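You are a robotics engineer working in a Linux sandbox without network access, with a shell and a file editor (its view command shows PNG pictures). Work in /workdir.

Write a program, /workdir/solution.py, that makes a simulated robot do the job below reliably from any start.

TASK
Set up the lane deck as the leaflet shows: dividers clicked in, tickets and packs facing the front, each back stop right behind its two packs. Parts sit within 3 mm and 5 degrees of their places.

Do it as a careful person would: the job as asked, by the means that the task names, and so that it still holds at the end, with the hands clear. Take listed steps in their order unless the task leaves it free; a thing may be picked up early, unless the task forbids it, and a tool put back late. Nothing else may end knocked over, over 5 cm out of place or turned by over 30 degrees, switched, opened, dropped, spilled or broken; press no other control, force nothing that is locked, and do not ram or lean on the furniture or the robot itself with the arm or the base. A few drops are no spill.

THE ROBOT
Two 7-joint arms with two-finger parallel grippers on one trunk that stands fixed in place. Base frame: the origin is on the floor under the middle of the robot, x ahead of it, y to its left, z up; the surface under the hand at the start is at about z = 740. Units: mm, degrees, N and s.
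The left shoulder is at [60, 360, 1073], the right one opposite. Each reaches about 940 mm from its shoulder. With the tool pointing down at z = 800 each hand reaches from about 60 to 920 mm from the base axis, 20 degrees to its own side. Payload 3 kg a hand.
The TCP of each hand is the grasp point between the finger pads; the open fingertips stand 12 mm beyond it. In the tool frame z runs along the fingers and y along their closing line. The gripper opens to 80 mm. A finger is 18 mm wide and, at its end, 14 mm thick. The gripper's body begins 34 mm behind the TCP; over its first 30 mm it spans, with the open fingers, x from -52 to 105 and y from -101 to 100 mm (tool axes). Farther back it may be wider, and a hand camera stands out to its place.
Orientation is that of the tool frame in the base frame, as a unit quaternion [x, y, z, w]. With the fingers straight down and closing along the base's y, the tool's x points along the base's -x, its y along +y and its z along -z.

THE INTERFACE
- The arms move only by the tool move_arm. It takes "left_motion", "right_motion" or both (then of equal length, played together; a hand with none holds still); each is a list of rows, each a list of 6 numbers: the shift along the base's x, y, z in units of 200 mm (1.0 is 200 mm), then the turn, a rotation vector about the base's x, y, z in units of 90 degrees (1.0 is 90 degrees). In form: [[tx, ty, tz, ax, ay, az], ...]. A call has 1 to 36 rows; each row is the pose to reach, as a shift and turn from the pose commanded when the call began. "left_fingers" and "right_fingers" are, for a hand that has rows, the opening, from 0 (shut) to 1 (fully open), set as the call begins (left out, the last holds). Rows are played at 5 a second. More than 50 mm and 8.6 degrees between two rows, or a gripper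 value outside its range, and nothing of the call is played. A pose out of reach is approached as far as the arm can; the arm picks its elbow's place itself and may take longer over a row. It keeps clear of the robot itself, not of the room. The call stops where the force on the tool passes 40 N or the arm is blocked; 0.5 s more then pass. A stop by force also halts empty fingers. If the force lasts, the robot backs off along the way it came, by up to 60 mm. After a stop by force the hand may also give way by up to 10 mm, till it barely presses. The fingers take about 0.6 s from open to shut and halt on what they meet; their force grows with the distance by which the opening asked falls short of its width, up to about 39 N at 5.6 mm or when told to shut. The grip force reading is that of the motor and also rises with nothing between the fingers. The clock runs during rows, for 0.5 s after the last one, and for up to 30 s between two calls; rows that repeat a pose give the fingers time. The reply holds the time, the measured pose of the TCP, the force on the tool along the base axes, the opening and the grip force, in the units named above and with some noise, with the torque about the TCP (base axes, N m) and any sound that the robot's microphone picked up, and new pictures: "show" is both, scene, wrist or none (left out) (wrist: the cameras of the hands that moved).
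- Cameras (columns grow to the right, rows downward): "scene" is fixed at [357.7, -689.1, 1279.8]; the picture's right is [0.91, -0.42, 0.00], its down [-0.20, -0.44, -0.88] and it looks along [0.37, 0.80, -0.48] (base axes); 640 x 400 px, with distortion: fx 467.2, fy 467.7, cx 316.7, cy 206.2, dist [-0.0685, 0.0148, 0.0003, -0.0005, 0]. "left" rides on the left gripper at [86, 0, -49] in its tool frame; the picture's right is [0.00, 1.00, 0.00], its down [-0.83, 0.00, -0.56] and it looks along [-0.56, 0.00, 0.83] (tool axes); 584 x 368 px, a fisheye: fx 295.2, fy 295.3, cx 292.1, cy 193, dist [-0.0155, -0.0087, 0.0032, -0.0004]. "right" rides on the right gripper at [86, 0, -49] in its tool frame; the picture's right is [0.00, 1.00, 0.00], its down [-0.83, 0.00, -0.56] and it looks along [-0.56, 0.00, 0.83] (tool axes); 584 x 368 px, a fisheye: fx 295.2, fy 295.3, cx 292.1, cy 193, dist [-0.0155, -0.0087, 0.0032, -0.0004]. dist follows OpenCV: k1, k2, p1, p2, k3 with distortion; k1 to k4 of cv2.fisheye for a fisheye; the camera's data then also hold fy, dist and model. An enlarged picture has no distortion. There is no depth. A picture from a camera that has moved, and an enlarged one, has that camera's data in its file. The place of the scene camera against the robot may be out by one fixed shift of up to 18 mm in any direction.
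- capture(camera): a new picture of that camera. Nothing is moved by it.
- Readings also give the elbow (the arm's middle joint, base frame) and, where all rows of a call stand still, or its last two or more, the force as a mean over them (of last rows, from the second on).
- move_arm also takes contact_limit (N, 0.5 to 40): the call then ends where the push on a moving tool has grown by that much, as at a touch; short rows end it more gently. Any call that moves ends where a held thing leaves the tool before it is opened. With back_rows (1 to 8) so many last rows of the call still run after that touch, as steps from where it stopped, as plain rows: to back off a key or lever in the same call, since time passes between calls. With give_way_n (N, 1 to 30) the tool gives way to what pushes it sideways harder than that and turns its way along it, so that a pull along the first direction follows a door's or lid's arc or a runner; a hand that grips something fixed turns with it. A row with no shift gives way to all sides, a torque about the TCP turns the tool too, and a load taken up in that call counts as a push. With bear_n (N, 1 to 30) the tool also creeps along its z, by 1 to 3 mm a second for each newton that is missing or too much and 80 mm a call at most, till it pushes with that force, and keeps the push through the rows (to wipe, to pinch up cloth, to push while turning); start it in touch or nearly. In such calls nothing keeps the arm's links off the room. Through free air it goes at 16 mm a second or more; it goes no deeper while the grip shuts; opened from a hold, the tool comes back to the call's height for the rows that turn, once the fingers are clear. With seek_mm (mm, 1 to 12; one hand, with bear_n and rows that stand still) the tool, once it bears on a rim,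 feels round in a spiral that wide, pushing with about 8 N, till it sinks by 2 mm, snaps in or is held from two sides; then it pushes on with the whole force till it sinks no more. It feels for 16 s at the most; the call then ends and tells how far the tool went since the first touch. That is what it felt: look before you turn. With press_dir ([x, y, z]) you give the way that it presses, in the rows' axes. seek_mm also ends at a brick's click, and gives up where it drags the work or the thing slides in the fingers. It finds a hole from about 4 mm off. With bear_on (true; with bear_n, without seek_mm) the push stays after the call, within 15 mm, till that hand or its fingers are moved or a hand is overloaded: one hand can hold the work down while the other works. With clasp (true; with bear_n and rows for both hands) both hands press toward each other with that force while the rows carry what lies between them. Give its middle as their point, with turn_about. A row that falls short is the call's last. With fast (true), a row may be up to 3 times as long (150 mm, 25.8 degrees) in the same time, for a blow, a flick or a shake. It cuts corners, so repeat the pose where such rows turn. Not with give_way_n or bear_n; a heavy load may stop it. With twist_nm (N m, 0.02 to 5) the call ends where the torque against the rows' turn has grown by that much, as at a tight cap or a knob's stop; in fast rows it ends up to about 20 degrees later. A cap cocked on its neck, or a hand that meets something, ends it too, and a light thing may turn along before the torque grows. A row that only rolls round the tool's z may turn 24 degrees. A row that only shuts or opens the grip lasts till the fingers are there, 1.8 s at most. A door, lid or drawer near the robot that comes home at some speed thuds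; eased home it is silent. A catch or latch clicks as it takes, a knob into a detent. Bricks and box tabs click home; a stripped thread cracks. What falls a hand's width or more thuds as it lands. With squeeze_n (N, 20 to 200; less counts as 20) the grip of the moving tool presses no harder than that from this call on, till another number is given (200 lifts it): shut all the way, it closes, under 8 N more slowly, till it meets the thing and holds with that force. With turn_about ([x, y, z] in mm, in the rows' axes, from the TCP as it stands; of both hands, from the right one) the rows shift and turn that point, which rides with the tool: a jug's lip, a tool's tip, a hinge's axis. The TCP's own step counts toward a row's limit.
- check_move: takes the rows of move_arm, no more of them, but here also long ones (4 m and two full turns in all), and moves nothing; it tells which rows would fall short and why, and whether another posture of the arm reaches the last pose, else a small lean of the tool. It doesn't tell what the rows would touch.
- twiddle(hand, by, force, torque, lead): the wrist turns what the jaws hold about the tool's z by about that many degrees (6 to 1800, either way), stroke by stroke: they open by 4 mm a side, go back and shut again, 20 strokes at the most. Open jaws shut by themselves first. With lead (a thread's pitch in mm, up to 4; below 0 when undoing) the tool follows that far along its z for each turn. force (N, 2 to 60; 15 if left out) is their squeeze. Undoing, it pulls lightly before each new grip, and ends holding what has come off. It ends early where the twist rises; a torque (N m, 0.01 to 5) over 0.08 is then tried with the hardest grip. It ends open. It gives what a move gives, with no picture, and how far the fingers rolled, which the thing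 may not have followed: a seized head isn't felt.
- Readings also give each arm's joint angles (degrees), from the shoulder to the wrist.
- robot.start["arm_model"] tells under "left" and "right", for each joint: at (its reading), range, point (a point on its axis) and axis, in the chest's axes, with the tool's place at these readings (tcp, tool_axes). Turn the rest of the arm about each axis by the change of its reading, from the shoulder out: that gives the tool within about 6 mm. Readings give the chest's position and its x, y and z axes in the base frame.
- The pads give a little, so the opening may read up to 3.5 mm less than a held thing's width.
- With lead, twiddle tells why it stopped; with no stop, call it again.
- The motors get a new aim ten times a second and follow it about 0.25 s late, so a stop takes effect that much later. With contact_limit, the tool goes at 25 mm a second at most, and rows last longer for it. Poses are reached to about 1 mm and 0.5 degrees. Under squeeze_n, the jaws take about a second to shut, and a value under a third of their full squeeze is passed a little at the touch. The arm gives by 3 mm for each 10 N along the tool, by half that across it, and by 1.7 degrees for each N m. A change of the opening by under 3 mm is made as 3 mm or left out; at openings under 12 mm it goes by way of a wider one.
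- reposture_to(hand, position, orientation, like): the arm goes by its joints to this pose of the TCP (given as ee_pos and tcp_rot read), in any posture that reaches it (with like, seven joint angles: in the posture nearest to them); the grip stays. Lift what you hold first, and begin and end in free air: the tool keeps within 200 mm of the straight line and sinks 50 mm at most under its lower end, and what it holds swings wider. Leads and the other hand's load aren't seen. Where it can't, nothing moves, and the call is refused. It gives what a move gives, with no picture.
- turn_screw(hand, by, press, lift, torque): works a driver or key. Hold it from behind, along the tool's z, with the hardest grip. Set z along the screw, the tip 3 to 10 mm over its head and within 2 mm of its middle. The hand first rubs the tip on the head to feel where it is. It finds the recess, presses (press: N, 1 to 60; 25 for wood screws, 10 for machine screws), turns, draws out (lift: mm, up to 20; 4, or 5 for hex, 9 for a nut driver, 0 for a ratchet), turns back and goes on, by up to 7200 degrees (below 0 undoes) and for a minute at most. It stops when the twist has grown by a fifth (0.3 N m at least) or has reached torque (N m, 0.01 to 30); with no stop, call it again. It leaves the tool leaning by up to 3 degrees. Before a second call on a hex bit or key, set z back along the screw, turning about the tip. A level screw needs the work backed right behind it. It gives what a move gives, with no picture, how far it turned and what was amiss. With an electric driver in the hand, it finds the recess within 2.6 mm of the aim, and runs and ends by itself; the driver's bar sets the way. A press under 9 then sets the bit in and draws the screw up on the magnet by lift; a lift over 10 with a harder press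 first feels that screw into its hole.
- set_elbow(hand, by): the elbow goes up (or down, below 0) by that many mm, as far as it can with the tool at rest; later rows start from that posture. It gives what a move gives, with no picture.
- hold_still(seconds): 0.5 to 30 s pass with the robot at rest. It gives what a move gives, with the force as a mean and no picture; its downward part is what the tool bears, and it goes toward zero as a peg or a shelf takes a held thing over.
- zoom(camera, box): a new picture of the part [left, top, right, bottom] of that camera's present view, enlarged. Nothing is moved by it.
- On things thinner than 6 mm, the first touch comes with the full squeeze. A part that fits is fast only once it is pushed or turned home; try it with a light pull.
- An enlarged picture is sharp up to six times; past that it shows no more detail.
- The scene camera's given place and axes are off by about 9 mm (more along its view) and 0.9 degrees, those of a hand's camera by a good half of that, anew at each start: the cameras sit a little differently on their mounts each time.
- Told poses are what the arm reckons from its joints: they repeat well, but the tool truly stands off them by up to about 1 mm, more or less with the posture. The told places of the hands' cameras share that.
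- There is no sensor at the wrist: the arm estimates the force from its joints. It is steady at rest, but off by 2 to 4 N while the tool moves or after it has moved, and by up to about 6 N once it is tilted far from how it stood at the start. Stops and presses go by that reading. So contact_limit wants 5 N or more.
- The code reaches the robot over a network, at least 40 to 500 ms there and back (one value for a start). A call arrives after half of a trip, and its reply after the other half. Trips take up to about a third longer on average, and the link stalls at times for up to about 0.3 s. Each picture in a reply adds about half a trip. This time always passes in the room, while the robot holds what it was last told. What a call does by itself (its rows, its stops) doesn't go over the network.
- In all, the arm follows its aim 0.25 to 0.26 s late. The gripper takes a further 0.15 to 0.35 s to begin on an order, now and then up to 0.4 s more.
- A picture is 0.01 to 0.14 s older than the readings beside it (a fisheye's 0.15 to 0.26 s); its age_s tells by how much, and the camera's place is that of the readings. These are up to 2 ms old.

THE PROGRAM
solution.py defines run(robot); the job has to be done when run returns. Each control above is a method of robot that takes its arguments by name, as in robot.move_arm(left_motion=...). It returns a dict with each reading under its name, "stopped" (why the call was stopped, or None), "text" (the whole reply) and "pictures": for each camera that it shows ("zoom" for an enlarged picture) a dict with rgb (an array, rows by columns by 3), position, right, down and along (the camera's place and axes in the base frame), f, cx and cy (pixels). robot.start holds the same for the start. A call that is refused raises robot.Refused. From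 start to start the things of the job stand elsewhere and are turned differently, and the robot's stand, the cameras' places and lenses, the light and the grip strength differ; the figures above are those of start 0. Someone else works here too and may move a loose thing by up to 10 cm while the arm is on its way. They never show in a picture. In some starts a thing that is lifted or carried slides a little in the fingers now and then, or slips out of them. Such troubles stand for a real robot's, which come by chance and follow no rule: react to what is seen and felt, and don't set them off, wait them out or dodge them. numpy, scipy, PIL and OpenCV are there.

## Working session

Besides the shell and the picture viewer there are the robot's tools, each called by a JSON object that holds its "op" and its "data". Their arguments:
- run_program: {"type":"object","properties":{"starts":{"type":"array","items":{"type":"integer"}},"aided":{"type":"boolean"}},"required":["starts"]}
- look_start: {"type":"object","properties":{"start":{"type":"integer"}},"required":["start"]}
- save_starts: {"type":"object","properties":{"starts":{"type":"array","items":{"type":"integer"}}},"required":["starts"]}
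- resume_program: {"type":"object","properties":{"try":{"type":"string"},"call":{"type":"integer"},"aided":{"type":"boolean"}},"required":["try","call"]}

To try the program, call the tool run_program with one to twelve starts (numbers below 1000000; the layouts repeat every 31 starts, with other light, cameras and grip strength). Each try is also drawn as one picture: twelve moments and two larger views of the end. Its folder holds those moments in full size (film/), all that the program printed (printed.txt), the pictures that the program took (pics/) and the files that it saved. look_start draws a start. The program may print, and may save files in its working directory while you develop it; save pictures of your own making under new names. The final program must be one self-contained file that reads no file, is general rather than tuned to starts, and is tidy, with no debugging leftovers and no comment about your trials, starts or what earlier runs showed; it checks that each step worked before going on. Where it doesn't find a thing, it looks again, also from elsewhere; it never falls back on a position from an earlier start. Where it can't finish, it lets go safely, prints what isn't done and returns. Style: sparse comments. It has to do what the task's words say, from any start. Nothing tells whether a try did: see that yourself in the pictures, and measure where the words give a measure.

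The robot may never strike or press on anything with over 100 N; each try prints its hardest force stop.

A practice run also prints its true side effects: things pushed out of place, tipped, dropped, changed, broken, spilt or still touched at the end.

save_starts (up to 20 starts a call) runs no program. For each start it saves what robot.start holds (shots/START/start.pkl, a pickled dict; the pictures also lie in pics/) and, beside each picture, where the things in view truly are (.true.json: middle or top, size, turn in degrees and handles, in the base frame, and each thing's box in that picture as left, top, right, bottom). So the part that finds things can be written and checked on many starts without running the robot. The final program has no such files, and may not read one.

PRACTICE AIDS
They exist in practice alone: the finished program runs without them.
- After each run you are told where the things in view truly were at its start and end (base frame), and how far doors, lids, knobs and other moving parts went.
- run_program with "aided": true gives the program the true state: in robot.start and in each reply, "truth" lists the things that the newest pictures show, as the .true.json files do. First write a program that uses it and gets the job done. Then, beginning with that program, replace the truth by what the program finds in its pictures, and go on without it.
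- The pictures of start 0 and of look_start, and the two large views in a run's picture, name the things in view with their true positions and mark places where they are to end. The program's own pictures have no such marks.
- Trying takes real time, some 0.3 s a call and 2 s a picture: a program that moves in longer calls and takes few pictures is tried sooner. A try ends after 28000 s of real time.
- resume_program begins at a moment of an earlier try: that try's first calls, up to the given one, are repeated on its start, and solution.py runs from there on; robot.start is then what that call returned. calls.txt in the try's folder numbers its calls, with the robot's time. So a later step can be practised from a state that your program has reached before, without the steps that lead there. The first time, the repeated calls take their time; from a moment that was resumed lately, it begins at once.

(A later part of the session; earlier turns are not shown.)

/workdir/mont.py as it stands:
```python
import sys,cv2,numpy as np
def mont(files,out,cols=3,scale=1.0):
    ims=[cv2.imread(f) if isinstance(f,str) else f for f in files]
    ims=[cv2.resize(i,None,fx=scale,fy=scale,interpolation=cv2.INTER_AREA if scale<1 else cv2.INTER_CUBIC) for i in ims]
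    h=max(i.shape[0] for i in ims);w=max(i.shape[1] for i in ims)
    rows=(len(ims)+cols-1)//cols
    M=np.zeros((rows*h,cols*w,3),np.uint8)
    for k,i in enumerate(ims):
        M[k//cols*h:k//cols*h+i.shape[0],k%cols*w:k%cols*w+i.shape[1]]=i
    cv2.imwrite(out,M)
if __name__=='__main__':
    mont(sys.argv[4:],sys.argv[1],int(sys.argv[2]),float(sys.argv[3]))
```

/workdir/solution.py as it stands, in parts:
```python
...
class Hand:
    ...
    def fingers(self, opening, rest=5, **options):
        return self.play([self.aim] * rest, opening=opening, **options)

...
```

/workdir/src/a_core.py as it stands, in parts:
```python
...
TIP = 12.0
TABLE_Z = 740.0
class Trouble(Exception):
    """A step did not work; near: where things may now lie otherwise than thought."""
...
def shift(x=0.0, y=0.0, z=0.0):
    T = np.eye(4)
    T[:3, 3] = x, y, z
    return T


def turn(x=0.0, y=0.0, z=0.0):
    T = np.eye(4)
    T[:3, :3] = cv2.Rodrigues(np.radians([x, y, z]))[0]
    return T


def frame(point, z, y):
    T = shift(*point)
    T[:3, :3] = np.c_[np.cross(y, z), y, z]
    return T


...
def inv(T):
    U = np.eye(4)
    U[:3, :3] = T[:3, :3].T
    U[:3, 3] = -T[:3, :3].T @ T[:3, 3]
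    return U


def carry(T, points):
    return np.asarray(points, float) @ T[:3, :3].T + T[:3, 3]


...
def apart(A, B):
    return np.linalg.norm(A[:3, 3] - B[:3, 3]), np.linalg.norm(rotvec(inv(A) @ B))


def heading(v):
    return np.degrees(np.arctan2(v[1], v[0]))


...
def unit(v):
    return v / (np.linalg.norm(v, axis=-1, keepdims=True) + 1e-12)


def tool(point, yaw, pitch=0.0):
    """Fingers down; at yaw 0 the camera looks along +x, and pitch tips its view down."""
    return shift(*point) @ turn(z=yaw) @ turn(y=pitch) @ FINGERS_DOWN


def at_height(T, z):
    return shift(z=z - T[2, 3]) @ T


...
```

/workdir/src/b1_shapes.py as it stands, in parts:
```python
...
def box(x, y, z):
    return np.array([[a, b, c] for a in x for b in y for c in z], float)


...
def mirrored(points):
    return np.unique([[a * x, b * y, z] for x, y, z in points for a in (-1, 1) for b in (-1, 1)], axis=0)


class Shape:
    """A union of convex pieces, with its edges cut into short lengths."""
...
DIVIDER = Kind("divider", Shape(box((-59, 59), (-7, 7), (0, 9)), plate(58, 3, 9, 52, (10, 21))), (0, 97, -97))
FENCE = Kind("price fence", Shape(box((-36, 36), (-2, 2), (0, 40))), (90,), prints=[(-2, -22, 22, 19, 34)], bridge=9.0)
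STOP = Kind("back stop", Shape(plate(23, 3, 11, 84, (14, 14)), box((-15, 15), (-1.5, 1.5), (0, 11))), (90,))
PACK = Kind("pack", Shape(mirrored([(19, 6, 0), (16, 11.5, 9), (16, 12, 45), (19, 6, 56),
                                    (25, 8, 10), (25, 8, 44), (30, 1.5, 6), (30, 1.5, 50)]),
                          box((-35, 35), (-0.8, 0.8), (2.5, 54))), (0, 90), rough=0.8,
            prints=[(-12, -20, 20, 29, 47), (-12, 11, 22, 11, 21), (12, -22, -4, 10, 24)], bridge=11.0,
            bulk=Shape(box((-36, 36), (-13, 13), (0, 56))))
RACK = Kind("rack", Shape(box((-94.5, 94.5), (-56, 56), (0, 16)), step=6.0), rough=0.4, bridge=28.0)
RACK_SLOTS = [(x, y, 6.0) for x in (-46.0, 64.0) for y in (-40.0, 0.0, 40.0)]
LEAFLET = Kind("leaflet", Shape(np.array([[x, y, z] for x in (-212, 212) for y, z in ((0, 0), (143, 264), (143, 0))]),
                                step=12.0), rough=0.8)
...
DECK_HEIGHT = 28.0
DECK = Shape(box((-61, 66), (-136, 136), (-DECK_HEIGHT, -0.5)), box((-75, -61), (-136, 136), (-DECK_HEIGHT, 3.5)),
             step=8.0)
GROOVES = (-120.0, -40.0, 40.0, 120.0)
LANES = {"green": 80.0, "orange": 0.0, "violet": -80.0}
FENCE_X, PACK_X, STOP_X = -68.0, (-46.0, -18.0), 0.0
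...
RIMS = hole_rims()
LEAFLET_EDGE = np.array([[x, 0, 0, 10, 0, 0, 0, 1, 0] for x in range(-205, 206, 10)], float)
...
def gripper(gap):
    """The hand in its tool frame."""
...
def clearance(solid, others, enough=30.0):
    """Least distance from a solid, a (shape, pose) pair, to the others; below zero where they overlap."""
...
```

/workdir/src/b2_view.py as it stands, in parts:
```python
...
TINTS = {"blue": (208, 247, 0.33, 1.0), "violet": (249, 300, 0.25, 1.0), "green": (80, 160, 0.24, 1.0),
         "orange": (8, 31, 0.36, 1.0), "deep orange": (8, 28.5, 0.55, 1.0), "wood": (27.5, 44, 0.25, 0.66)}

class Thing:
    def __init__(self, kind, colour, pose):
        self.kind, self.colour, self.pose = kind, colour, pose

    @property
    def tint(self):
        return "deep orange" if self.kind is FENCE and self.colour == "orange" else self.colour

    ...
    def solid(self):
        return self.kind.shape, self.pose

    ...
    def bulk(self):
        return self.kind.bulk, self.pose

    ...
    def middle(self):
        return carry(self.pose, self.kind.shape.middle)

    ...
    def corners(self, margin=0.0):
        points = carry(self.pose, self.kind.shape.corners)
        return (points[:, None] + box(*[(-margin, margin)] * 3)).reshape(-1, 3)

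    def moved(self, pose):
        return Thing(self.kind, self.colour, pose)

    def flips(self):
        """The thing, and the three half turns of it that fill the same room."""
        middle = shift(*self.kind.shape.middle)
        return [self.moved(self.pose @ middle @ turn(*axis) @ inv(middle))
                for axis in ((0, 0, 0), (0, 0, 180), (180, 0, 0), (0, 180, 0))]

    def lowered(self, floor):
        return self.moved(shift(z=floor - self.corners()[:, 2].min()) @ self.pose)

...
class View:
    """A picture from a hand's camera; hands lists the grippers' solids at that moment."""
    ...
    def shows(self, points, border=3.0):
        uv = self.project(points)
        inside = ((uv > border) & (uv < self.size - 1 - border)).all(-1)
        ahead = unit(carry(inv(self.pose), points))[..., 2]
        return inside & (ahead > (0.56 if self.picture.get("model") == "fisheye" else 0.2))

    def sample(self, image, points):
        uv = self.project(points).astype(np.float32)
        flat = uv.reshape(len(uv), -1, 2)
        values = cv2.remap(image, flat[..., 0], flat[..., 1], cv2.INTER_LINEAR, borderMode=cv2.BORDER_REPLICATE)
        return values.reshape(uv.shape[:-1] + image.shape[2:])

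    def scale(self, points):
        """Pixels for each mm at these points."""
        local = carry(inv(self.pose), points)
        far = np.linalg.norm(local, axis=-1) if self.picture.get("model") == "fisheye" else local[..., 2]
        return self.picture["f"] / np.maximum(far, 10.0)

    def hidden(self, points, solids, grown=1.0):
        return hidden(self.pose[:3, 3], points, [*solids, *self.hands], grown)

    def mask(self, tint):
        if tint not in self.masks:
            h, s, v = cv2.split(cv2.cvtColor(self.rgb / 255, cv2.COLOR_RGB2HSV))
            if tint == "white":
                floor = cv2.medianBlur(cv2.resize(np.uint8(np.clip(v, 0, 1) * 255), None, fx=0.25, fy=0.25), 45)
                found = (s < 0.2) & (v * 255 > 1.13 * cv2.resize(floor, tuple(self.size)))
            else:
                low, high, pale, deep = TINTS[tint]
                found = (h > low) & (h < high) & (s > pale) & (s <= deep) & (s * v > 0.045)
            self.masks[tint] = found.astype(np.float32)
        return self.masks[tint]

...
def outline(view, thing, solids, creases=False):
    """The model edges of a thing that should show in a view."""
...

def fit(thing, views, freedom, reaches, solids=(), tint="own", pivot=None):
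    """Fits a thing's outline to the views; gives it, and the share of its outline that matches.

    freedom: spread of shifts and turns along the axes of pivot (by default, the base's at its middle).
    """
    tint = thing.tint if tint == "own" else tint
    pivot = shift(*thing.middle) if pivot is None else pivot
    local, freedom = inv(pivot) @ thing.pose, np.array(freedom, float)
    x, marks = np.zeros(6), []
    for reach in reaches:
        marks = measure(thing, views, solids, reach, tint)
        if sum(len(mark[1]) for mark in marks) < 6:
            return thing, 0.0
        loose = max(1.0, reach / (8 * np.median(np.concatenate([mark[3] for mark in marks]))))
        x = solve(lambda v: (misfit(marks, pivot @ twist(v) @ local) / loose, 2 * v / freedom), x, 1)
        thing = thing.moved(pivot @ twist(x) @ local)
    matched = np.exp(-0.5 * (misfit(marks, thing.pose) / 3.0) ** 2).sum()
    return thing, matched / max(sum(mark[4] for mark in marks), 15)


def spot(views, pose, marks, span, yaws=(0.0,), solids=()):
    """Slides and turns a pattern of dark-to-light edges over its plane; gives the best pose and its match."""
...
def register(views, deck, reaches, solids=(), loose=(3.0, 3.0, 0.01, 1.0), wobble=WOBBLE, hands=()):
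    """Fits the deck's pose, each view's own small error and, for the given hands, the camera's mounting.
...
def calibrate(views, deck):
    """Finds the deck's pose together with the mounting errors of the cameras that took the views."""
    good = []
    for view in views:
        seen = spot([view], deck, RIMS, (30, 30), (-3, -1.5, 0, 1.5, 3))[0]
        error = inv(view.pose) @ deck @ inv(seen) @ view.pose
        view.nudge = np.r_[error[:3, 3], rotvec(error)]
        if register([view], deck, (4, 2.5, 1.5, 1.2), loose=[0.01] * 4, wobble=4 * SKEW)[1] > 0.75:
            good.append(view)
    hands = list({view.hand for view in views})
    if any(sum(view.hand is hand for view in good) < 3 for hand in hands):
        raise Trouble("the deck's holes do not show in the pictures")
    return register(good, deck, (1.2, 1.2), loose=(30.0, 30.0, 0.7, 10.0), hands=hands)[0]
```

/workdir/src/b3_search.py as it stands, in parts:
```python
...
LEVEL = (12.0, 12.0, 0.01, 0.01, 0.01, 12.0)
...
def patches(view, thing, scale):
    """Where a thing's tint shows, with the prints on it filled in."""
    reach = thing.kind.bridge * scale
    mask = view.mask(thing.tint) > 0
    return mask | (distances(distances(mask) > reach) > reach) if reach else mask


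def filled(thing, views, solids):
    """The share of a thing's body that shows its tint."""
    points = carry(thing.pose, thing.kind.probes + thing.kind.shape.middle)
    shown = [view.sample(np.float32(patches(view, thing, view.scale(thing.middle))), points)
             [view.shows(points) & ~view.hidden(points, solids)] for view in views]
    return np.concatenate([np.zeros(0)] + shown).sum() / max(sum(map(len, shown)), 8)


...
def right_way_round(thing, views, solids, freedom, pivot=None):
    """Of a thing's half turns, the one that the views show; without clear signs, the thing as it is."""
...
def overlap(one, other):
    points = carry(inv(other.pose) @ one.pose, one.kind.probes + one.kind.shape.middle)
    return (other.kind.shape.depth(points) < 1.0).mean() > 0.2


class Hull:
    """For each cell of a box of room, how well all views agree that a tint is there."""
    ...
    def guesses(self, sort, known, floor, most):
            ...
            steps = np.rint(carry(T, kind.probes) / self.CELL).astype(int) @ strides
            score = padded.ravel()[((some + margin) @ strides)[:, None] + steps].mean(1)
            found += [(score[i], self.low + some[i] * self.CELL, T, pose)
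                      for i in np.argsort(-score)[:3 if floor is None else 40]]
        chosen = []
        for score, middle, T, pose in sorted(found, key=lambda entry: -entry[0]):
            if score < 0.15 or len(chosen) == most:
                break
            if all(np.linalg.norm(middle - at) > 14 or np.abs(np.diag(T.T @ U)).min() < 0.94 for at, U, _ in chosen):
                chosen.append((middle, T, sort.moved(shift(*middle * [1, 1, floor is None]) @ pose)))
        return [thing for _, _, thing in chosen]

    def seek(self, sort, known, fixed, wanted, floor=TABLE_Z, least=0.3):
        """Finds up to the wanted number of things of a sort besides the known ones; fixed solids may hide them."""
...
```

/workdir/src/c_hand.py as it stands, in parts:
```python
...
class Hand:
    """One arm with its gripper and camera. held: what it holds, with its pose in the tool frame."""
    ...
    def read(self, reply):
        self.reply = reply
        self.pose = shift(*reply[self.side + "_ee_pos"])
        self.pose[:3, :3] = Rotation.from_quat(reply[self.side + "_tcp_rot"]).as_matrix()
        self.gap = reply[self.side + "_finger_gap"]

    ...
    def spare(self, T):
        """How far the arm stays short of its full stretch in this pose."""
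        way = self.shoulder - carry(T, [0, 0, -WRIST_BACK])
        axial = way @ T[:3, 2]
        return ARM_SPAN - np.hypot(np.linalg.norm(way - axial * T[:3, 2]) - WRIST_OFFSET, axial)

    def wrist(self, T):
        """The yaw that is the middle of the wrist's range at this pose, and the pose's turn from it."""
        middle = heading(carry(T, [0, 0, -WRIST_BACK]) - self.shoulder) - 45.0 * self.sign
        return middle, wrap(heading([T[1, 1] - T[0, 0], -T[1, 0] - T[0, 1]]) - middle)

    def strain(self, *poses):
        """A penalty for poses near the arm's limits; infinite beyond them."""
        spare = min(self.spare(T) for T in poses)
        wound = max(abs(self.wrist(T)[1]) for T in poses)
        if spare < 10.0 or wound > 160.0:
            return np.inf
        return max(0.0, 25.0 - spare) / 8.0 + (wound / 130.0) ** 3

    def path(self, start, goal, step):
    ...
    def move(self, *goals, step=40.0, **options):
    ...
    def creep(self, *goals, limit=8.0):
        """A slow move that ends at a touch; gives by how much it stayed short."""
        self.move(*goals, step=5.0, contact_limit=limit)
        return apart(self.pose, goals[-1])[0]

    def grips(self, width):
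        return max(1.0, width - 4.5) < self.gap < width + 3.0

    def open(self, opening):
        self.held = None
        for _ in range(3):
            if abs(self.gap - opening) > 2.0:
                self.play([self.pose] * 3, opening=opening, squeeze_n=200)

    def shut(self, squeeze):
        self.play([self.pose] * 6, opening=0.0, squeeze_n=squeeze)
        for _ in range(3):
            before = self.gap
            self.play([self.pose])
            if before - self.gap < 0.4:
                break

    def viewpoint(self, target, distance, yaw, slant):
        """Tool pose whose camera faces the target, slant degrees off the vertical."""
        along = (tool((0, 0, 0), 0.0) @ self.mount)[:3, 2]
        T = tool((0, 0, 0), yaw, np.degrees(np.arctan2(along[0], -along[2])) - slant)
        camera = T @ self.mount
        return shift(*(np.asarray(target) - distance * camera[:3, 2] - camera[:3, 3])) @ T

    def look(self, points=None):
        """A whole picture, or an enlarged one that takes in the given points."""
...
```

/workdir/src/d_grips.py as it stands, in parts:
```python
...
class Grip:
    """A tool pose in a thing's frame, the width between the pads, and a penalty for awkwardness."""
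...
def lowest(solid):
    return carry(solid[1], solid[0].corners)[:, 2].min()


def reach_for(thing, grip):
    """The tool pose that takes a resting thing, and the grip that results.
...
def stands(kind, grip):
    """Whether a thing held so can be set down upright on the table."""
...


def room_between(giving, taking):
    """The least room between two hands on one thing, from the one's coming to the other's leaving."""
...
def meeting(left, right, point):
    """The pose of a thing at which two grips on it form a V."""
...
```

```bash
cd /workdir && cat > src/e_bench.py <<'E'


# ---------------------------------------------------------------- the bench

def lane_places(kind, x, z):
    return [Thing(kind, "white" if kind is STOP else colour, shift(x, y, z) @ turn(z=-90))
            for colour, y in reversed(LANES.items())]


# The leaflet's steps; poses in the deck's frame.
STEPS = [[Thing(DIVIDER, "blue", shift(0, y, -10)) for y in GROOVES], lane_places(FENCE, FENCE_X, -10),
         lane_places(PACK, PACK_X[0], 0), lane_places(PACK, PACK_X[1], 0), lane_places(STOP, STOP_X, -10)]
PLACES = [place for step in STEPS for place in step]
SORTS = list({(place.kind, place.colour): place for place in PLACES}.values())
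# The wall, and the other kit with its leaflet.
KEEP_OUT = [(Shape(points, step=150.0), np.eye(4)) for points in (
    box((1075, 1100), (-800, 1200), (740, 1600)), box((300, 1075), (640, 1200), (740, 820)),
    box((760, 1075), (620, 1200), (740, 1020)))]
TABLE = (Shape(box((200, 1100), (-800, 1200), (700, TABLE_Z)), step=400.0), np.eye(4))
TIGHT = (1.5, 1.5, 0.01, 0.01, 0.01, 1.5)


class Bench:
    """What is known to be where."""

    def __init__(self):
        self.deck = self.rack = self.leaflet = None
        self.things = []

    def solids(self, without=None, form="bulk"):
        things = [thing for thing in (*self.things, self.rack, self.leaflet) if thing and thing is not without]
        return [getattr(thing, form) for thing in things] + [(DECK, self.deck)] * (self.deck is not None)

    def screens(self, without=None):
        """What may hide a thing from a camera."""
        return self.solids(without, "solid")

    def target(self, place):
        return place.moved(self.deck @ place.pose)

    def stock(self, sort):
        return [thing for thing in self.things if (thing.kind, thing.colour) == (sort.kind, sort.colour)]

    def missing(self, sort):
        return sum((place.kind, place.colour) == (sort.kind, sort.colour) for place in PLACES) - len(self.stock(sort))

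    def offset(self, thing, place):
        """A thing's shift from a place along the deck's axes, and its turn from it."""
        target = self.target(place)
        angle = min(apart(way.pose, target.pose)[1] for way in thing.ways())
        return (thing.middle - target.middle) @ self.deck[:3, :3], angle

    def seated(self, place):
        return any(thing.place is place for thing in self.things)

    def move_deck(self, pose):
        for thing in self.things:
            x, y, z = carry(inv(self.deck), thing.middle)
            if abs(x) < 75 and abs(y) < 136 and z > 0:
                thing.pose = pose @ inv(self.deck) @ thing.pose
        self.deck = pose

    def track_deck(self, views, covers=(), spans=(0, 20)):
        """Brings the deck's pose up to date, and the views into line with it."""
        covers = [thing.solid for thing in self.things] + list(covers)
        for span in spans:
            guess = self.deck
            if span:
                guess = spot(views, guess, RIMS, (span, span), np.linspace(-span, span, 11) / 5, covers * (span < 40))[0]
            riders = [(shape, guess @ inv(self.deck) @ pose) for shape, pose in covers] if span > 40 else covers
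            pose, share = register(views, guess, (3.0, 2.0, 1.2), riders)
            if share > 0.55:
                return self.move_deck(pose)
            for view in views:
                view.nudge = np.zeros(6)
        raise Trouble("the deck does not show where it was", self.deck[:3, 3])

    def find_leaflet(self, views):
        guess = spot(views, shift(870, -150, TABLE_Z) @ turn(z=-90), LEAFLET_EDGE, (260, 130), np.arange(-24, 25, 2))[0]
        self.leaflet = fit(Thing(LEAFLET, None, guess), views, LEVEL, (14, 8, 4))[0]

    def confirm(self, thing, views, freedom=LEVEL, reaches=(6, 4, 2)):
        """Fits a known thing to new views; tells whether they show it there."""
        screens = self.screens(thing)
        seen, support = fit(thing, views, freedom, reaches, screens)
        if support < 0.5 or filled(seen, views, screens) < 0.3:
            return False
        thing.pose = seen.pose
        return True

    def find_rack(self, hull):
        def parts(rack):
            return [Thing(FENCE if x < 0 else STOP, None, rack.pose @ shift(x, y, z)) for x, y, z in RACK_SLOTS]

        tried, before = [], self.rack
        for guess in hull.guesses(Thing(RACK, "wood", None), self.things, TABLE_Z, 5) + [before] * bool(before):
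            for rack in guess.flips()[:2]:
                views = [view for view in hull.views if view.shows(rack.corners()).mean() > 0.5]
                for reaches in ((16,), (10,), (5, 3)):
                    rack, support = fit(rack, views, LEVEL, reaches, [part.solid for part in parts(rack)])
                hint = sum(filled(Thing(FENCE, colour, part.pose), views, ())
                           for part in parts(rack)[:3] for colour in LANES)
                if support > 0.5:
                    tried.append((support + hint + 0.3 * bool(before and apart(rack.pose, before.pose)[1] < 60),
                                  rack, views))
        if tried:
            _, self.rack, views = max(tried, key=lambda entry: entry[0])
            slots = [part for part in parts(self.rack) if not any(overlap(part, thing) for thing in self.things)]
            for slot in slots:
                screens = self.screens() + [part.solid for part in slots if part is not slot]
                options = []
                for sort in SORTS:
                    if sort.kind is slot.kind and self.missing(sort) > 0:
                        thing, support = fit(sort.moved(slot.pose), views, TIGHT, (3, 2), screens)
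                        options.append((support * filled(thing, views, screens), thing))
                support, thing = max(options, key=lambda entry: entry[0], default=(0.0, None))
                if support > (0.5 if slot.kind is STOP else 0.25):
                    self.things.append(right_way_round(thing, views, screens, TIGHT))

    def take_stock(self, views, low, high, leaning):
        """Forgets the things that the views don't bear out, and seeks all that are missing."""
        for thing in list(self.things):
            screens = self.screens(thing)
            shown = [view for view in views if len(outline(view, thing, screens)) > 20]
            if len(shown) > 1 and not self.confirm(thing, shown, TIGHT if thing.place else LEVEL):
                self.things.remove(thing)
        hull = Hull(views, (*low, TABLE_Z + 2), (*high, TABLE_Z + 125))
        if any(self.missing(sort) for sort in SORTS if sort.kind in (FENCE, STOP)):
            self.find_rack(hull)
        for floor in (TABLE_Z, self.deck[2, 3], None) if leaning else (TABLE_Z,):
            for sort in SORTS:
                fixed = [solid for solid in self.screens() if solid[0] in (DECK, RACK.shape, LEAFLET.shape)]
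                self.things += hull.seek(sort, self.things, fixed, self.missing(sort), floor)

    def room(self, T, opening, solids, held=None, enough=30.0):
        room = clearance((gripper(round(opening)), T), solids, enough)
        return clearance((held.kind.bulk, T @ held.pose), solids, room) if held else room

    def pick_cost(self, hand, thing, T, grip):
        """The penalty for taking a thing at this tool pose, and the widest opening that has room."""
        cost = hand.strain(T, T @ shift(z=-BACK_OFF), shift(z=45) @ T) + grip.cost
        if cost < 50:
            solids = self.solids(thing) + KEEP_OUT
            for number, opening in enumerate(grip.openings):
                if lowest((gripper(opening), T)) > TABLE_Z - 1.5:
                    room = min(self.room(U, opening, solids, enough=8.0)
                               for U in (T, T @ shift(z=-25), T @ shift(z=-BACK_OFF), shift(z=45) @ T))
                    if room > (3.0 if opening > grip.release else 1.0):
                        return cost + 0.5 * number + (8.0 - room) / 3.0, opening
        return np.inf, None

    def put_cost(self, hand, thing, grip):
        """The penalty for setting a thing down at its pose with this grip."""
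        T = thing.pose @ grip.pose
        cost = hand.strain(T, shift(z=75) @ T) if T[2, 2] < -0.65 else np.inf
        if cost < np.inf:
            solids = self.solids() + KEEP_OUT + [TABLE]
            if min(self.room(U, grip.release, solids, enough=2.0)
                   for U in (T, shift(z=20) @ T, T @ shift(z=-25))) < 0.4:
                return np.inf
        return cost
E
cat > src/f_job.py <<'E'


# ---------------------------------------------------------------- the job

# Yaw, slant and distance of the left hand's views; the right hand's are mirrored.
DECK_VIEWS = ((-90, 34, 290), (-135, 40, 300), (45, 34, 290), (0, 50, 260), (0, 15, 300))
ROUND_VIEWS = ((0, 18, 400), (-45, 42, 420), (-95, 36, 400))
CLOSE_VIEWS = ((40, 35, 300), (-15, 12, 300), (-20, 45, 300), (-80, 40, 300), (-140, 30, 300))
IN_HAND = (6.0, 0.8, 6.0, 1.0, 8.0, 1.0)
HIGH, LOW = 68.0, 9.0
PUSH_ROOM = 19.0


class Job:
    def __init__(self, robot):
        self.robot, self.bench = robot, Bench()
        self.hands = left, right = Hand(robot, "left"), Hand(robot, "right")
        left.other, right.other = right, left
        self.shunned = {}

    # ---- getting about

    def route(self, hand, goal, opening):
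        """Waypoints to a goal that keep clear of everything known, or None."""
        solids = self.bench.solids() + KEEP_OUT + [TABLE]
        others = hand.other.arm + [hand.other.load.bulk] if hand.other.held else hand.other.arm

        def room(T):
            return min(self.bench.room(T, opening, solids, hand.held, 20.0),
                       self.bench.room(T, opening, others, hand.held, 35.0) - 15.0)

        def free(start, end, least):
            return all(hand.spare(T) > slack and room(T) > least - 1.5 for T in hand.path(start, end, 24.0))

        start = hand.pose
        slack = min(8.0, hand.spare(start) - 8.0, hand.spare(goal) - 8.0)
        first, last = room(start), room(goal)
        if last < 0.5:
            return None
        if min(first, last) >= 20.0 and free(start, goal, 20.0):
            return [goal]
        for rise, back in sorted(product((0, 30, 70, 120, 190), (0, 70, 160)), key=sum):
            height = max(start[2, 3], goal[2, 3]) + rise
            a, b = (shift(x=-back) @ at_height(T, height) for T in (start, goal))
            if min(room(a), room(b)) > 18.5 and free(start, a, first) and free(b, goal, last) and free(a, b, 20.0):
                return [T for T, end in ((a, start), (b, goal)) if apart(T, end)[0] > 1.0] + [goal]
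        return None

    def travel(self, hand, goal, opening=None):
        if apart(hand.pose, goal) < (1.0, 0.0) and apart(hand.pose, goal)[1] < 1.0 and opening is None:
            return
        width = max(hand.gap, opening or 0.0)
        route = self.route(hand, goal, width)
        if not route and not hand.other.held and apart(hand.other.pose, hand.other.home)[0] > 20.0 \
                and goal is not hand.home:
            self.travel(hand.other, hand.other.home)
            route = self.route(hand, goal, width)
        if not route:
            raise Trouble(f"the {hand.side} hand finds no free way")
        stopped = hand.move(*route, step=28.0 if hand.held else 42.0, opening=opening)
        distance, angle = apart(hand.pose, goal)
        if stopped or distance > 5.0 or angle > 3.0:
            raise Trouble(f"the {hand.side} hand did not get there", hand.pose[:3, 3] if stopped else None)

    def nearer(self, point):
        return min(self.hands, key=lambda hand: np.linalg.norm(hand.shoulder - point))

    def face(self, hand, thing, busy=()):
        """Takes a camera to where it sees a thing's side well; busy: the other hand's solids to come."""
        screens = self.bench.screens(thing) + list(busy)
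        solids = self.bench.solids() + KEEP_OUT + [TABLE]
        points = carry(thing.pose, thing.kind.shape.point[::3])
        poses = [hand.viewpoint(thing.middle, *view) for view in product((240, 310), range(0, 360, 15), (25, 45, 60))]
        rated = []
        for T in [hand.pose] + poses:
            camera = T @ hand.mount
            sight = carry(inv(camera), thing.middle)
            aside = hand.sign * (T[1, 3] - thing.middle[1]) > 90.0 or not busy
            if aside and hand.spare(T) > 40.0 and abs(hand.wrist(T)[1]) < 135.0 and unit(sight)[2] > 0.95:
                square = min(abs(unit(camera[:3, 3] - thing.middle) @ thing.pose[:3, 1]), 0.7)
                shown = 1.0 - hidden(camera[:3, 3], points, screens).mean()
                cost = sight[2] / 1500 + apart(hand.pose, T)[0] / 4000 + apart(hand.pose, T)[1] / 1500
                rated.append((shown * (0.4 + square) - cost, T))
        for _, T in sorted(rated, key=lambda entry: -entry[0]):
            if self.bench.room(T, 80, solids) > 25.0 and self.bench.room(T, 80, busy, enough=70.0) > 60.0:
                return self.travel(hand, T, 80)
        raise Trouble(f"the {hand.side} hand finds no view of the {thing}")

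    # ---- looking

    def tour(self, hand, target, stations, points=None):
        views = []
        for yaw, slant, distance in stations:
            T = hand.viewpoint(target, distance, yaw * hand.sign, slant)
            if hand.strain(T) < 3.0 and self.bench.room(T, 80, self.bench.solids() + KEEP_OUT) > 20.0:
                self.travel(hand, T, 80)
                views.append(hand.look(points))
        return views

    def begin(self):
        """Finds the deck and the leaflet, and works out how the cameras sit on their mounts."""
        bench = self.bench
        views = [View(self.robot.start["pictures"][hand.side], hand, [hand.solid]) for hand in self.hands]
        for aside in (150, 0, 300, None):
            bench.find_leaflet(views)
            deck, match = max((spot([view], shift(640, 0, TABLE_Z + DECK_HEIGHT), RIMS, (180, 260), range(-21, 22, 3))
                               for view in views), key=lambda entry: entry[1])
            if match > 0.4:
                break
            if aside is None:
                raise Trouble("the deck is not to be seen")
            for hand in self.hands:
                views += self.tour(hand, (640, aside * hand.sign, 760), ROUND_VIEWS[:1])
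        bench.deck, views = deck, []
        for hand in self.hands:
            self.travel(hand.other, hand.other.home)
            views += self.tour(hand, deck[:3, 3], DECK_VIEWS, carry(deck, box((-95, 85), (-155, 155), (0,))))
        bench.deck = calibrate(views, deck)

    def survey(self, leaning=False):
        views = []
        for hand in self.hands:
            self.travel(hand.other, hand.other.home)
            views += self.tour(hand, (690, self.bench.deck[1, 3] + 260 * hand.sign, 760), ROUND_VIEWS)
        self.bench.track_deck(views, spans=(0, 20, 120))
        if not self.bench.things:
            self.bench.find_leaflet(views)
        self.bench.take_stock(views, (360, -600), (1010, 620), leaning)

    def search(self, point):
        """Looks round a point from all sides, and over the whole bench if anything is still missing."""
        hand, point = self.nearer(point), np.r_[point[:2], TABLE_Z + 30]
        if apart(hand.other.pose, hand.other.home)[0] > 20.0:
            self.travel(hand.other, hand.other.home)
        views = self.tour(hand, point, CLOSE_VIEWS)
        if len(views) > 1:
            if np.linalg.norm(point - self.bench.deck[:3, 3]) < 150.0:
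                self.bench.track_deck(views, spans=(0, 20, 120))
            self.bench.take_stock(views, point[:2] - 190, point[:2] + 190, leaning=True)
        if any(self.bench.missing(sort) for sort in SORTS):
            self.survey(leaning=True)

    def examine(self, thing):
        """Makes sure of where a loose thing is and which way round."""
        hand = self.nearer(thing.middle)
        self.face(hand, thing)
        views = [hand.look(thing.corners(20))]
        if not self.bench.confirm(thing, views):
            self.bench.things.remove(thing)
            raise Trouble(f"the {thing} is not where it was", thing.middle)
        thing.pose = right_way_round(thing, views, self.bench.screens(thing), TIGHT).pose

    def inspect(self, hand, views, turned=False):
        """Measures how a thing sits in the hand."""
        screens = self.bench.screens()
        load, support = fit(hand.load, views, IN_HAND, (9, 6, 3, 1.5), screens, pivot=hand.pose)
        if support < 0.45:
            guesses = [hand.pose @ shift(z=z) @ turn(y=a) @ hand.held.pose for z in (0, 8) for a in range(-60, 61, 15)]
            load, support = max((fit(load.moved(T), views, IN_HAND, (9, 6, 3, 1.5), screens, pivot=hand.pose)
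                                 for T in guesses), key=lambda entry: entry[1])
        if support < 0.35:
            raise Trouble(f"the {load} does not show well in the hand")
        if turned:
            load = right_way_round(load, views, screens, IN_HAND, hand.pose)
        hand.held.pose = inv(hand.pose) @ load.pose

    # ---- planning

    def landing(self, place):
        """Where a thing is let go; a rear pack is set down farther back, to leave room for a finger."""
        rear = place in STEPS[3]
        return place.moved(self.bench.deck @ shift(x=PUSH_ROOM * rear) @ place.pose)

    def place_cost(self, hand, grip, place):
        return min(self.bench.put_cost(hand, way, grip) for way in self.landing(place).ways())

    def onward(self, hand, grip, place):
        """The penalty for what follows a grip, and the other hand's grip if the thing has to change hands."""
        cost = self.place_cost(hand, grip, place)
        if cost < np.inf:
            return cost, None
        if stands(place.kind, grip):
            return 10.0, None
        best = (40.0, None)
        for taking in GRIPS[place.kind]:
            cost = 12.0 + taking.cost + self.shunned.get((hand.other, taking), 0.0)
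            if cost < best[0] and taking.width < 30.0:
                cost += min(self.place_cost(hand.other, taking, place), 8.0 if stands(place.kind, taking) else 16.0)
                room = room_between(grip, taking) if cost < best[0] else 0.0
                if room > 3.0 and cost + (10.0 - room) / 2.0 < best[0]:
                    best = (cost + (10.0 - room) / 2.0, taking)
        return best

    def plan(self, thing, place):
        """The cheapest way to take a thing for a place: penalty, hand and grip."""
        options = []
        for hand, grip in product(self.hands, GRIPS[thing.kind]):
            if (thing.pose @ grip.pose)[2, 2] < -0.65:
                T, taken = reach_for(thing, grip)
                options.append((hand.strain(T) + taken.cost + self.shunned.get((hand, grip), 0.0), hand, grip, T, taken))
        best, tries = (np.inf, None, None), 0
        for least, hand, grip, T, taken in sorted(options, key=lambda entry: entry[0]):
            if least >= best[0] or tries > 24:
                break
            cost = self.bench.pick_cost(hand, thing, T, taken)[0] + self.shunned.get((hand, grip), 0.0)
            if cost < best[0]:
                cost, tries = cost + self.onward(hand, taken, place)[0], tries + 1
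                best = min(best, (cost, hand, grip), key=lambda entry: entry[0])
        return best

    # ---- handling

    def take(self, hand, thing, grip):
        hand.shut(20 if thing.kind is PACK else 200)
        if not hand.grips(grip.width):
            hand.open(grip.openings[1])
            return False
        hand.held, hand.width = thing.moved(inv(grip.pose)), grip.width
        return True

    def pick(self, thing, place):
        bench = self.bench
        self.examine(thing)
        _, hand, grip = self.plan(thing, place)
        if not hand:
            raise Trouble(f"no hand can get at the {thing}", thing.middle)
        self.shunned[hand, grip] = self.shunned.get((hand, grip), 0.0) + 2.0
        T, taken = reach_for(thing, grip)
        self.travel(hand, T @ shift(z=-BACK_OFF), bench.pick_cost(hand, thing, T, taken)[1])
        if not bench.confirm(thing, [hand.look()], (3.0, 3.0, 0.01, 0.01, 0.01, 3.0), (5, 3, 2)):
            bench.things.remove(thing)
            raise Trouble(f"the {thing} is not where it was", thing.middle)
        T, taken = reach_for(thing, grip)
        if hand.creep(T @ shift(z=-BACK_OFF + 15), T) > 3.5 or not self.take(hand, thing, taken):
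            hand.move(T @ shift(z=-BACK_OFF), step=12.0)
            raise Trouble(f"the {hand.side} hand missed the {thing}", thing.middle)
        bench.things.remove(thing)
        hand.move(shift(z=15) @ hand.pose, step=5.0)
        hand.move(shift(z=30) @ hand.pose, step=12.0)
        return hand

    def let_go(self, hand):
        thing = hand.load
        hand.open(Grip(None, hand.width).release)
        self.bench.things.append(thing)
        hand.move(hand.pose @ shift(z=-25), hand.pose @ shift(z=-BACK_OFF), step=12.0)
        return thing

    def hand_over(self, giver, taking):
        taker, giving = giver.other, Grip(inv(giver.held.pose), giver.width)
        solids = self.bench.solids() + KEEP_OUT + [TABLE]
        self.shunned[taker, taking] = self.shunned.get((taker, taking), 0.0) + 1.0
        for height in range(830, 1000, 20):
            pose = meeting(*(giving, taking)[::int(giver.sign)], (490, 0, height))
            if min(self.bench.room(pose @ giving.pose, 80, solids, giver.held),
                   self.bench.room(pose @ taking.pose, 80, solids)) > 25.0:
                break
        self.travel(giver, pose @ giving.pose)
        self.travel(taker, pose @ taking.pose @ shift(z=-100), taking.openings[1])
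        self.inspect(giver, [giver.look(), taker.look()])
        if room_between(Grip(inv(giver.held.pose), giver.width), taking) < 1.0:
            raise Trouble(f"the {giver.held} sits askew in the hand")
        T = giver.load.pose @ taking.pose
        taker.move(T @ shift(z=-65), step=15.0)
        if taker.creep(T) > 3.0 or not self.take(taker, giver.held, taking):
            taker.move(T @ shift(z=-100), step=15.0)
            raise Trouble(f"the {taker.side} hand missed the {giver.held}")
        giver.open(giving.release + 6)
        giver.move(giver.pose @ shift(z=-100), step=15.0)
        return taker

    def put_down(self, hand, place=None):
        """Sets what a hand holds on a free part of the table, upright if the grip allows."""
        bench, grip, load = self.bench, Grip(inv(hand.held.pose), hand.width), hand.load
        rolls = [0] if stands(load.kind, grip) else [r * s for r in load.kind.rests for s in (1, -1) if r] + [180]
        roll = min(rolls, key=lambda r: (turn(x=r) @ grip.pose)[2, 2])
        spots = [load.moved(shift(x, y) @ turn(z=yaw) @ turn(x=roll)).lowered(TABLE_Z)
                 for x, y, yaw in product(range(440, 700, 40), range(-360, 361, 40), range(0, 360, 45))]
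        best, tries = (np.inf, None), 0
        for spot_ in sorted(spots, key=lambda s: np.linalg.norm(s.middle - load.middle) + 200 * hand.strain(s.pose @ grip.pose)):
            T = spot_.pose @ grip.pose
            if hand.strain(T) < 2.0 and clearance(spot_.bulk, bench.solids(), 50.0) > 45.0 \
                    and bench.room(T, grip.release + 10, bench.solids()) > 10.0:
                cost, tries = self.plan(spot_, place)[0] if place else 0.0, tries + 1
                best = min(best, (min(cost, 99.0), spot_), key=lambda entry: entry[0])
                if cost < 5.0 or tries > 15:
                    break
        if not best[1]:
            raise Trouble(f"there is no room to put the {load} down")
        T = best[1].pose @ grip.pose
        self.travel(hand, shift(z=45) @ T)
        hand.creep(shift(z=-4) @ T, limit=6.0)
        thing = self.let_go(hand)
        thing.pose = best[1].pose

    def gauge(self, hand, turned=False):
        """Measures the deck and the held thing together, with both hands' cameras."""
        load = hand.load
        below = load.moved(at_height(load.pose, self.bench.deck[2, 3]))
        views = [hand.look(), hand.other.look(np.vstack([load.corners(12), below.corners(35)]))]
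        self.bench.track_deck(views, [load.solid])
        self.inspect(hand, views, turned)

    def insert(self, hand, place):
        """Brings the held thing to its place; gives False if its grip turns out not to allow that."""
        bench = self.bench

        def aim(height):
            grip = Grip(inv(hand.held.pose), hand.width)
            way = min(self.landing(place).ways(), key=lambda way: bench.put_cost(hand, way, grip))
            return shift(z=bench.deck[2, 3] + height - way.pose[2, 3]) @ way.pose @ grip.pose

        def height():
            return hand.load.pose[2, 3] - bench.deck[2, 3]

        seat = place.pose[2, 3]
        hover = hand.held.moved(aim(LOW + 15) @ hand.held.pose)
        self.face(hand.other, hover, [(gripper(round(hand.gap)), aim(z)) for z in (seat, LOW, HIGH)])
        self.travel(hand, aim(HIGH))
        self.gauge(hand, turned=True)
        if self.place_cost(hand, Grip(inv(hand.held.pose), hand.width), place) == np.inf:
            return False
        self.travel(hand, aim(HIGH))
        if place.kind is PACK:
            hand.creep(aim(HIGH - 10), aim(seat - 2.0), limit=6.0)
            if height() < seat + 3.0:
                return True
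        elif hand.creep(aim(HIGH - 10), aim(LOW)) < 3.0:
            for nudge in (0.0, 0.0, 0.7, -0.7):
                for _ in range(3):
                    self.gauge(hand)
                    distance, angle = apart(hand.pose, aim(LOW))
                    hand.move(aim(LOW), step=5.0)
                    if distance < 1.5 and angle < 1.0:
                        break
                aside = shift(*nudge * hand.load.pose[:3, 1])
                hand.creep(aside @ aim(LOW - 3), aside @ aim(seat - 1.0))
                if height() < seat + 3.0:
                    return True
                hand.move(shift(z=LOW - height()) @ hand.pose, step=5.0)
        hand.move(shift(z=HIGH - height()) @ hand.pose, step=10.0)
        raise Trouble(f"the {place} does not go into its place")

    def click(self, hand):
        """Pushes straight down, harder and harder, until a catch is heard to take."""
        start = hand.pose
        for depth in (3.0, 5.0, 7.5, 10.0, 12.0):
            if "snap" in str(hand.reply.get("heard")):
                break
            if hand.move(shift(z=-depth) @ start, step=3.0):
                break
        heard = "snap" in str(hand.reply.get("heard"))
        hand.move(start, step=4.0)
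        return heard

    def deliver(self, hand, place):
        for _ in range(4):
            grip = Grip(inv(hand.held.pose), hand.width)
            cost, taking = self.onward(hand, grip, place)
            if taking:
                hand = self.hand_over(hand, taking)
            elif cost >= 10.0:
                break
            elif self.insert(hand, place):
                clicked = place.kind is DIVIDER and self.click(hand)
                thing = self.let_go(hand)
                thing.clicked = clicked
                return self.check(hand, thing, place)
        self.put_down(hand, place)

    def check(self, hand, thing, place):
        """Looks at a thing that was just handled, and notes if it sits in its place."""
        bench = self.bench
        views = [hand.look(), hand.other.look(thing.corners(35))]
        bench.track_deck(views)
        if not bench.confirm(thing, views, (2.0, 2.0, 1.5, 2.0, 2.0, 2.0), (4, 2.5, 1.5)):
            bench.things.remove(thing)
            raise Trouble(f"the {thing} does not show in its place", thing.middle)
        way, angle = bench.offset(thing, place)
        if np.linalg.norm(way) < 2.5 and angle < 4.0 and (thing.clicked or thing.kind is not DIVIDER):
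            thing.place = place

    def poke(self, thing, place, poses, opening):
        """Brings the better placed hand, empty, above the first of its choice of tool poses."""
        bench = self.bench
        solids = bench.solids(thing) + KEEP_OUT
        options = [(hand.strain(T, shift(z=BACK_OFF) @ T) + apart(hand.pose, T)[0] / 200, hand, T)
                   for hand, T in product(self.hands, poses) if bench.room(T, opening, solids) > 0.5]
        cost, hand, T = min(options, key=lambda entry: entry[0], default=(np.inf, None, None))
        if cost == np.inf:
            raise Trouble(f"no hand can get at the {thing}", thing.middle)
        self.face(hand.other, thing, [(gripper(opening), shift(z=z) @ T) for z in (0, BACK_OFF)])
        self.travel(hand, shift(z=BACK_OFF) @ T, opening)
        return hand, T

    def press(self, thing, place):
        """Clicks in a divider that stands in its groove."""
        top = self.bench.target(place).pose @ shift(z=DIVIDER.height + TIP)
        hand, T = self.poke(thing, place, [top @ tool((0, 0, 0), yaw) for yaw in (90, -90)], 0)
        hand.creep(shift(z=20) @ T, shift(z=-2) @ T)
        home = hand.pose[2, 3] - T[2, 3] < 3.0
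        heard = home and self.click(hand)
        hand.move(shift(z=BACK_OFF) @ T, step=15.0)
        # One that takes the hardest push without a sound had clicked already.
        thing.clicked = heard or home
        self.check(hand, thing, place)

    def push(self, thing, place):
        """Pushes a pack forward in its lane with the backs of the fingers."""
        bench = self.bench
        x, y, _ = place.pose[:3, 3]
        end = x + PACK.bulk.corners[:, 1].max() + 9.0
        start = end + bench.offset(thing, place)[0][0] + 7.0
        hand, T = self.poke(thing, place, [bench.deck @ tool((start, y, 26.0), 0.0)], 22)
        if hand.creep(shift(z=35) @ T, T) < 3.0:
            before = thing.pose
            hand.creep(bench.deck @ tool((end, y, 26.0), 0.0), limit=9.0)
            thing.pose = bench.deck @ shift(carry(inv(bench.deck), hand.pose[:3, 3])[0] - end) @ place.pose
        back = shift(*5.0 * bench.deck[:3, 0]) @ hand.pose
        hand.move(back, at_height(back, T[2, 3] + BACK_OFF), step=12.0)
        self.check(hand, thing, place)

    # ---- the whole

    def advance(self, places):
        """Does one more thing towards filling the open places of a step."""
        bench = self.bench
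        for hand in self.hands:
            if hand.held:
                fitting = [place for place in places if (place.kind, place.colour) == (hand.held.kind, hand.held.colour)]
                return self.deliver(hand, fitting[0]) if fitting else self.put_down(hand)
        for place in places:
            for thing in bench.stock(place):
                (x, y, z), angle = bench.offset(thing, place)
                if thing.place or abs(y) > 5.0 or abs(z) > 4.0:
                    continue
                if place.kind is DIVIDER and abs(x) < 3.0 and angle < 4.0:
                    return self.press(thing, place)
                if np.linalg.norm([x, y, z]) < 2.5 and angle < 4.0:
                    thing.place = place
                    return None
                if place.kind is PACK and 0.0 < x < 50.0 and angle < 15.0:
                    return self.push(thing, place)
        options = []
        for number, place in enumerate(places):
            if not options or place.kind not in (DIVIDER, STOP):
                options += [(min(self.plan(thing, place)[0], 99.0) + 0.5 * number - 14.0 * (not thing.upright), thing, place)
                            for thing in bench.stock(place) if not thing.place]
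        if not options:
            raise Trouble(f"the {places[0]} is not to be found", bench.deck[:3, 3])
        _, thing, place = min(options, key=lambda entry: entry[0])
        return self.deliver(self.pick(thing, place), place)

    def open_places(self):
        for step in STEPS:
            places = [place for place in step if not self.bench.seated(place)]
            if places:
                return places
        return []

    def work(self):
        self.begin()
        self.survey()
        doubt, setbacks, done = None, 0, 0
        while setbacks < 9:
            setbacks += 1
            try:
                if doubt is not None and not any(hand.held for hand in self.hands):
                    point, doubt = doubt, None
                    self.search(point)
                if not self.open_places():
                    return
                self.advance(self.open_places())
            except (Trouble, self.robot.Refused) as trouble:
                print(trouble)
                doubt = getattr(trouble, "near", None) if doubt is None else doubt
            count = sum(map(self.bench.seated, PLACES))
            if count > done:
                done, setbacks, self.shunned = count, 0, {}

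    def finish(self):
        for hand in self.hands:
            try:
                if hand.held:
                    self.put_down(hand)
                self.travel(hand, hand.home, 80)
            except (Trouble, self.robot.Refused) as trouble:
                print(trouble)


def run(robot):
    job = Job(robot)
    try:
        job.work()
    except (Trouble, robot.Refused) as trouble:
        print(trouble)
    job.finish()
    left = [str(place) for place in PLACES if not job.bench.seated(place)]
    print("Not in place: " + ", ".join(left) if left else "The lane deck is set up.")
E
python3 - <<'E'
p='/workdir/src/b2_view.py'; s=open(p).read()
s=s.replace('''        self.kind, self.colour, self.pose = kind, colour, pose

''','''        self.kind, self.colour, self.pose = kind, colour, pose
        self.place, self.clicked = None, False

''')
s=s.replace('''    def lowered(self, floor):''','''    def ways(self):
        """The half turns that count as the same."""
        return self.flips()[:2] if self.kind is STOP else [self]

    def lowered(self, floor):''')
s=s.replace('''def fit(thing, views, freedom, reaches, solids=(), tint="own", pivot=None):''','''def fit(thing, views, freedom, reaches, solids=(), pivot=None):''')
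s=s.replace('''    tint = thing.tint if tint == "own" else tint
''','''    tint = None if thing.kind is STOP else thing.tint
''')
open(p,'w').write(s)
p='/workdir/src/b3_search.py'; s=open(p).read()
s=s.replace('''    """The share of a thing's body that shows its tint."""
    points = carry(thing.pose, thing.kind.probes + thing.kind.shape.middle)
    shown = [view.sample(np.float32(patches(view, thing, view.scale(thing.middle))), points)
             [view.shows(points) & ~view.hidden(points, solids)] for view in views]
    return np.concatenate([np.zeros(0)] + shown).sum() / max(sum(map(len, shown)), 8)
''','''    """The share of a thing's body that shows its tint; a stop need only be pale."""
    points, shown = carry(thing.pose, thing.kind.probes + thing.kind.shape.middle), []
    for view in views:
        mask = view.mask("pale") if thing.kind is STOP else patches(view, thing, view.scale(thing.middle))
        shown += list(view.sample(np.float32(mask), points)[view.shows(points) & ~view.hidden(points, solids)])
    return sum(shown) / max(len(shown), 8)
''')
s=s.replace("np.linalg.norm(middle - at) > 14 or","np.linalg.norm(middle - at) > (50 if kind is RACK else 14) or")
open(p,'w').write(s)
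p='/workdir/src/b2_view.py'; s=open(p).read()
s=s.replace('''"wood": (27.5, 44, 0.25, 0.66)}''','''"wood": (27.5, 44, 0.25, 0.66)}''')
s=s.replace('''            else:
                low, high, pale, deep''','''            elif tint == "pale":
                found = s < 0.25
            else:
                low, high, pale, deep''')
open(p,'w').write(s)
E
cat > t10.py <<'E'
# offline planner check over all layouts, from truth
from off import *
import json
class FR:
    class Refused(Exception): pass
    def __init__(s,st): s.start=st
def truth(s):
    T={}
    for f in glob.glob(f'/workdir/shots/{s}/pics/*.true.json'):
        d=json.load(open(f))
        for t in (d if isinstance(d,list) else d['things']): T[(t['name'],tuple(t['centre']))]=t
    return list(T.values())
def thing_of(t):
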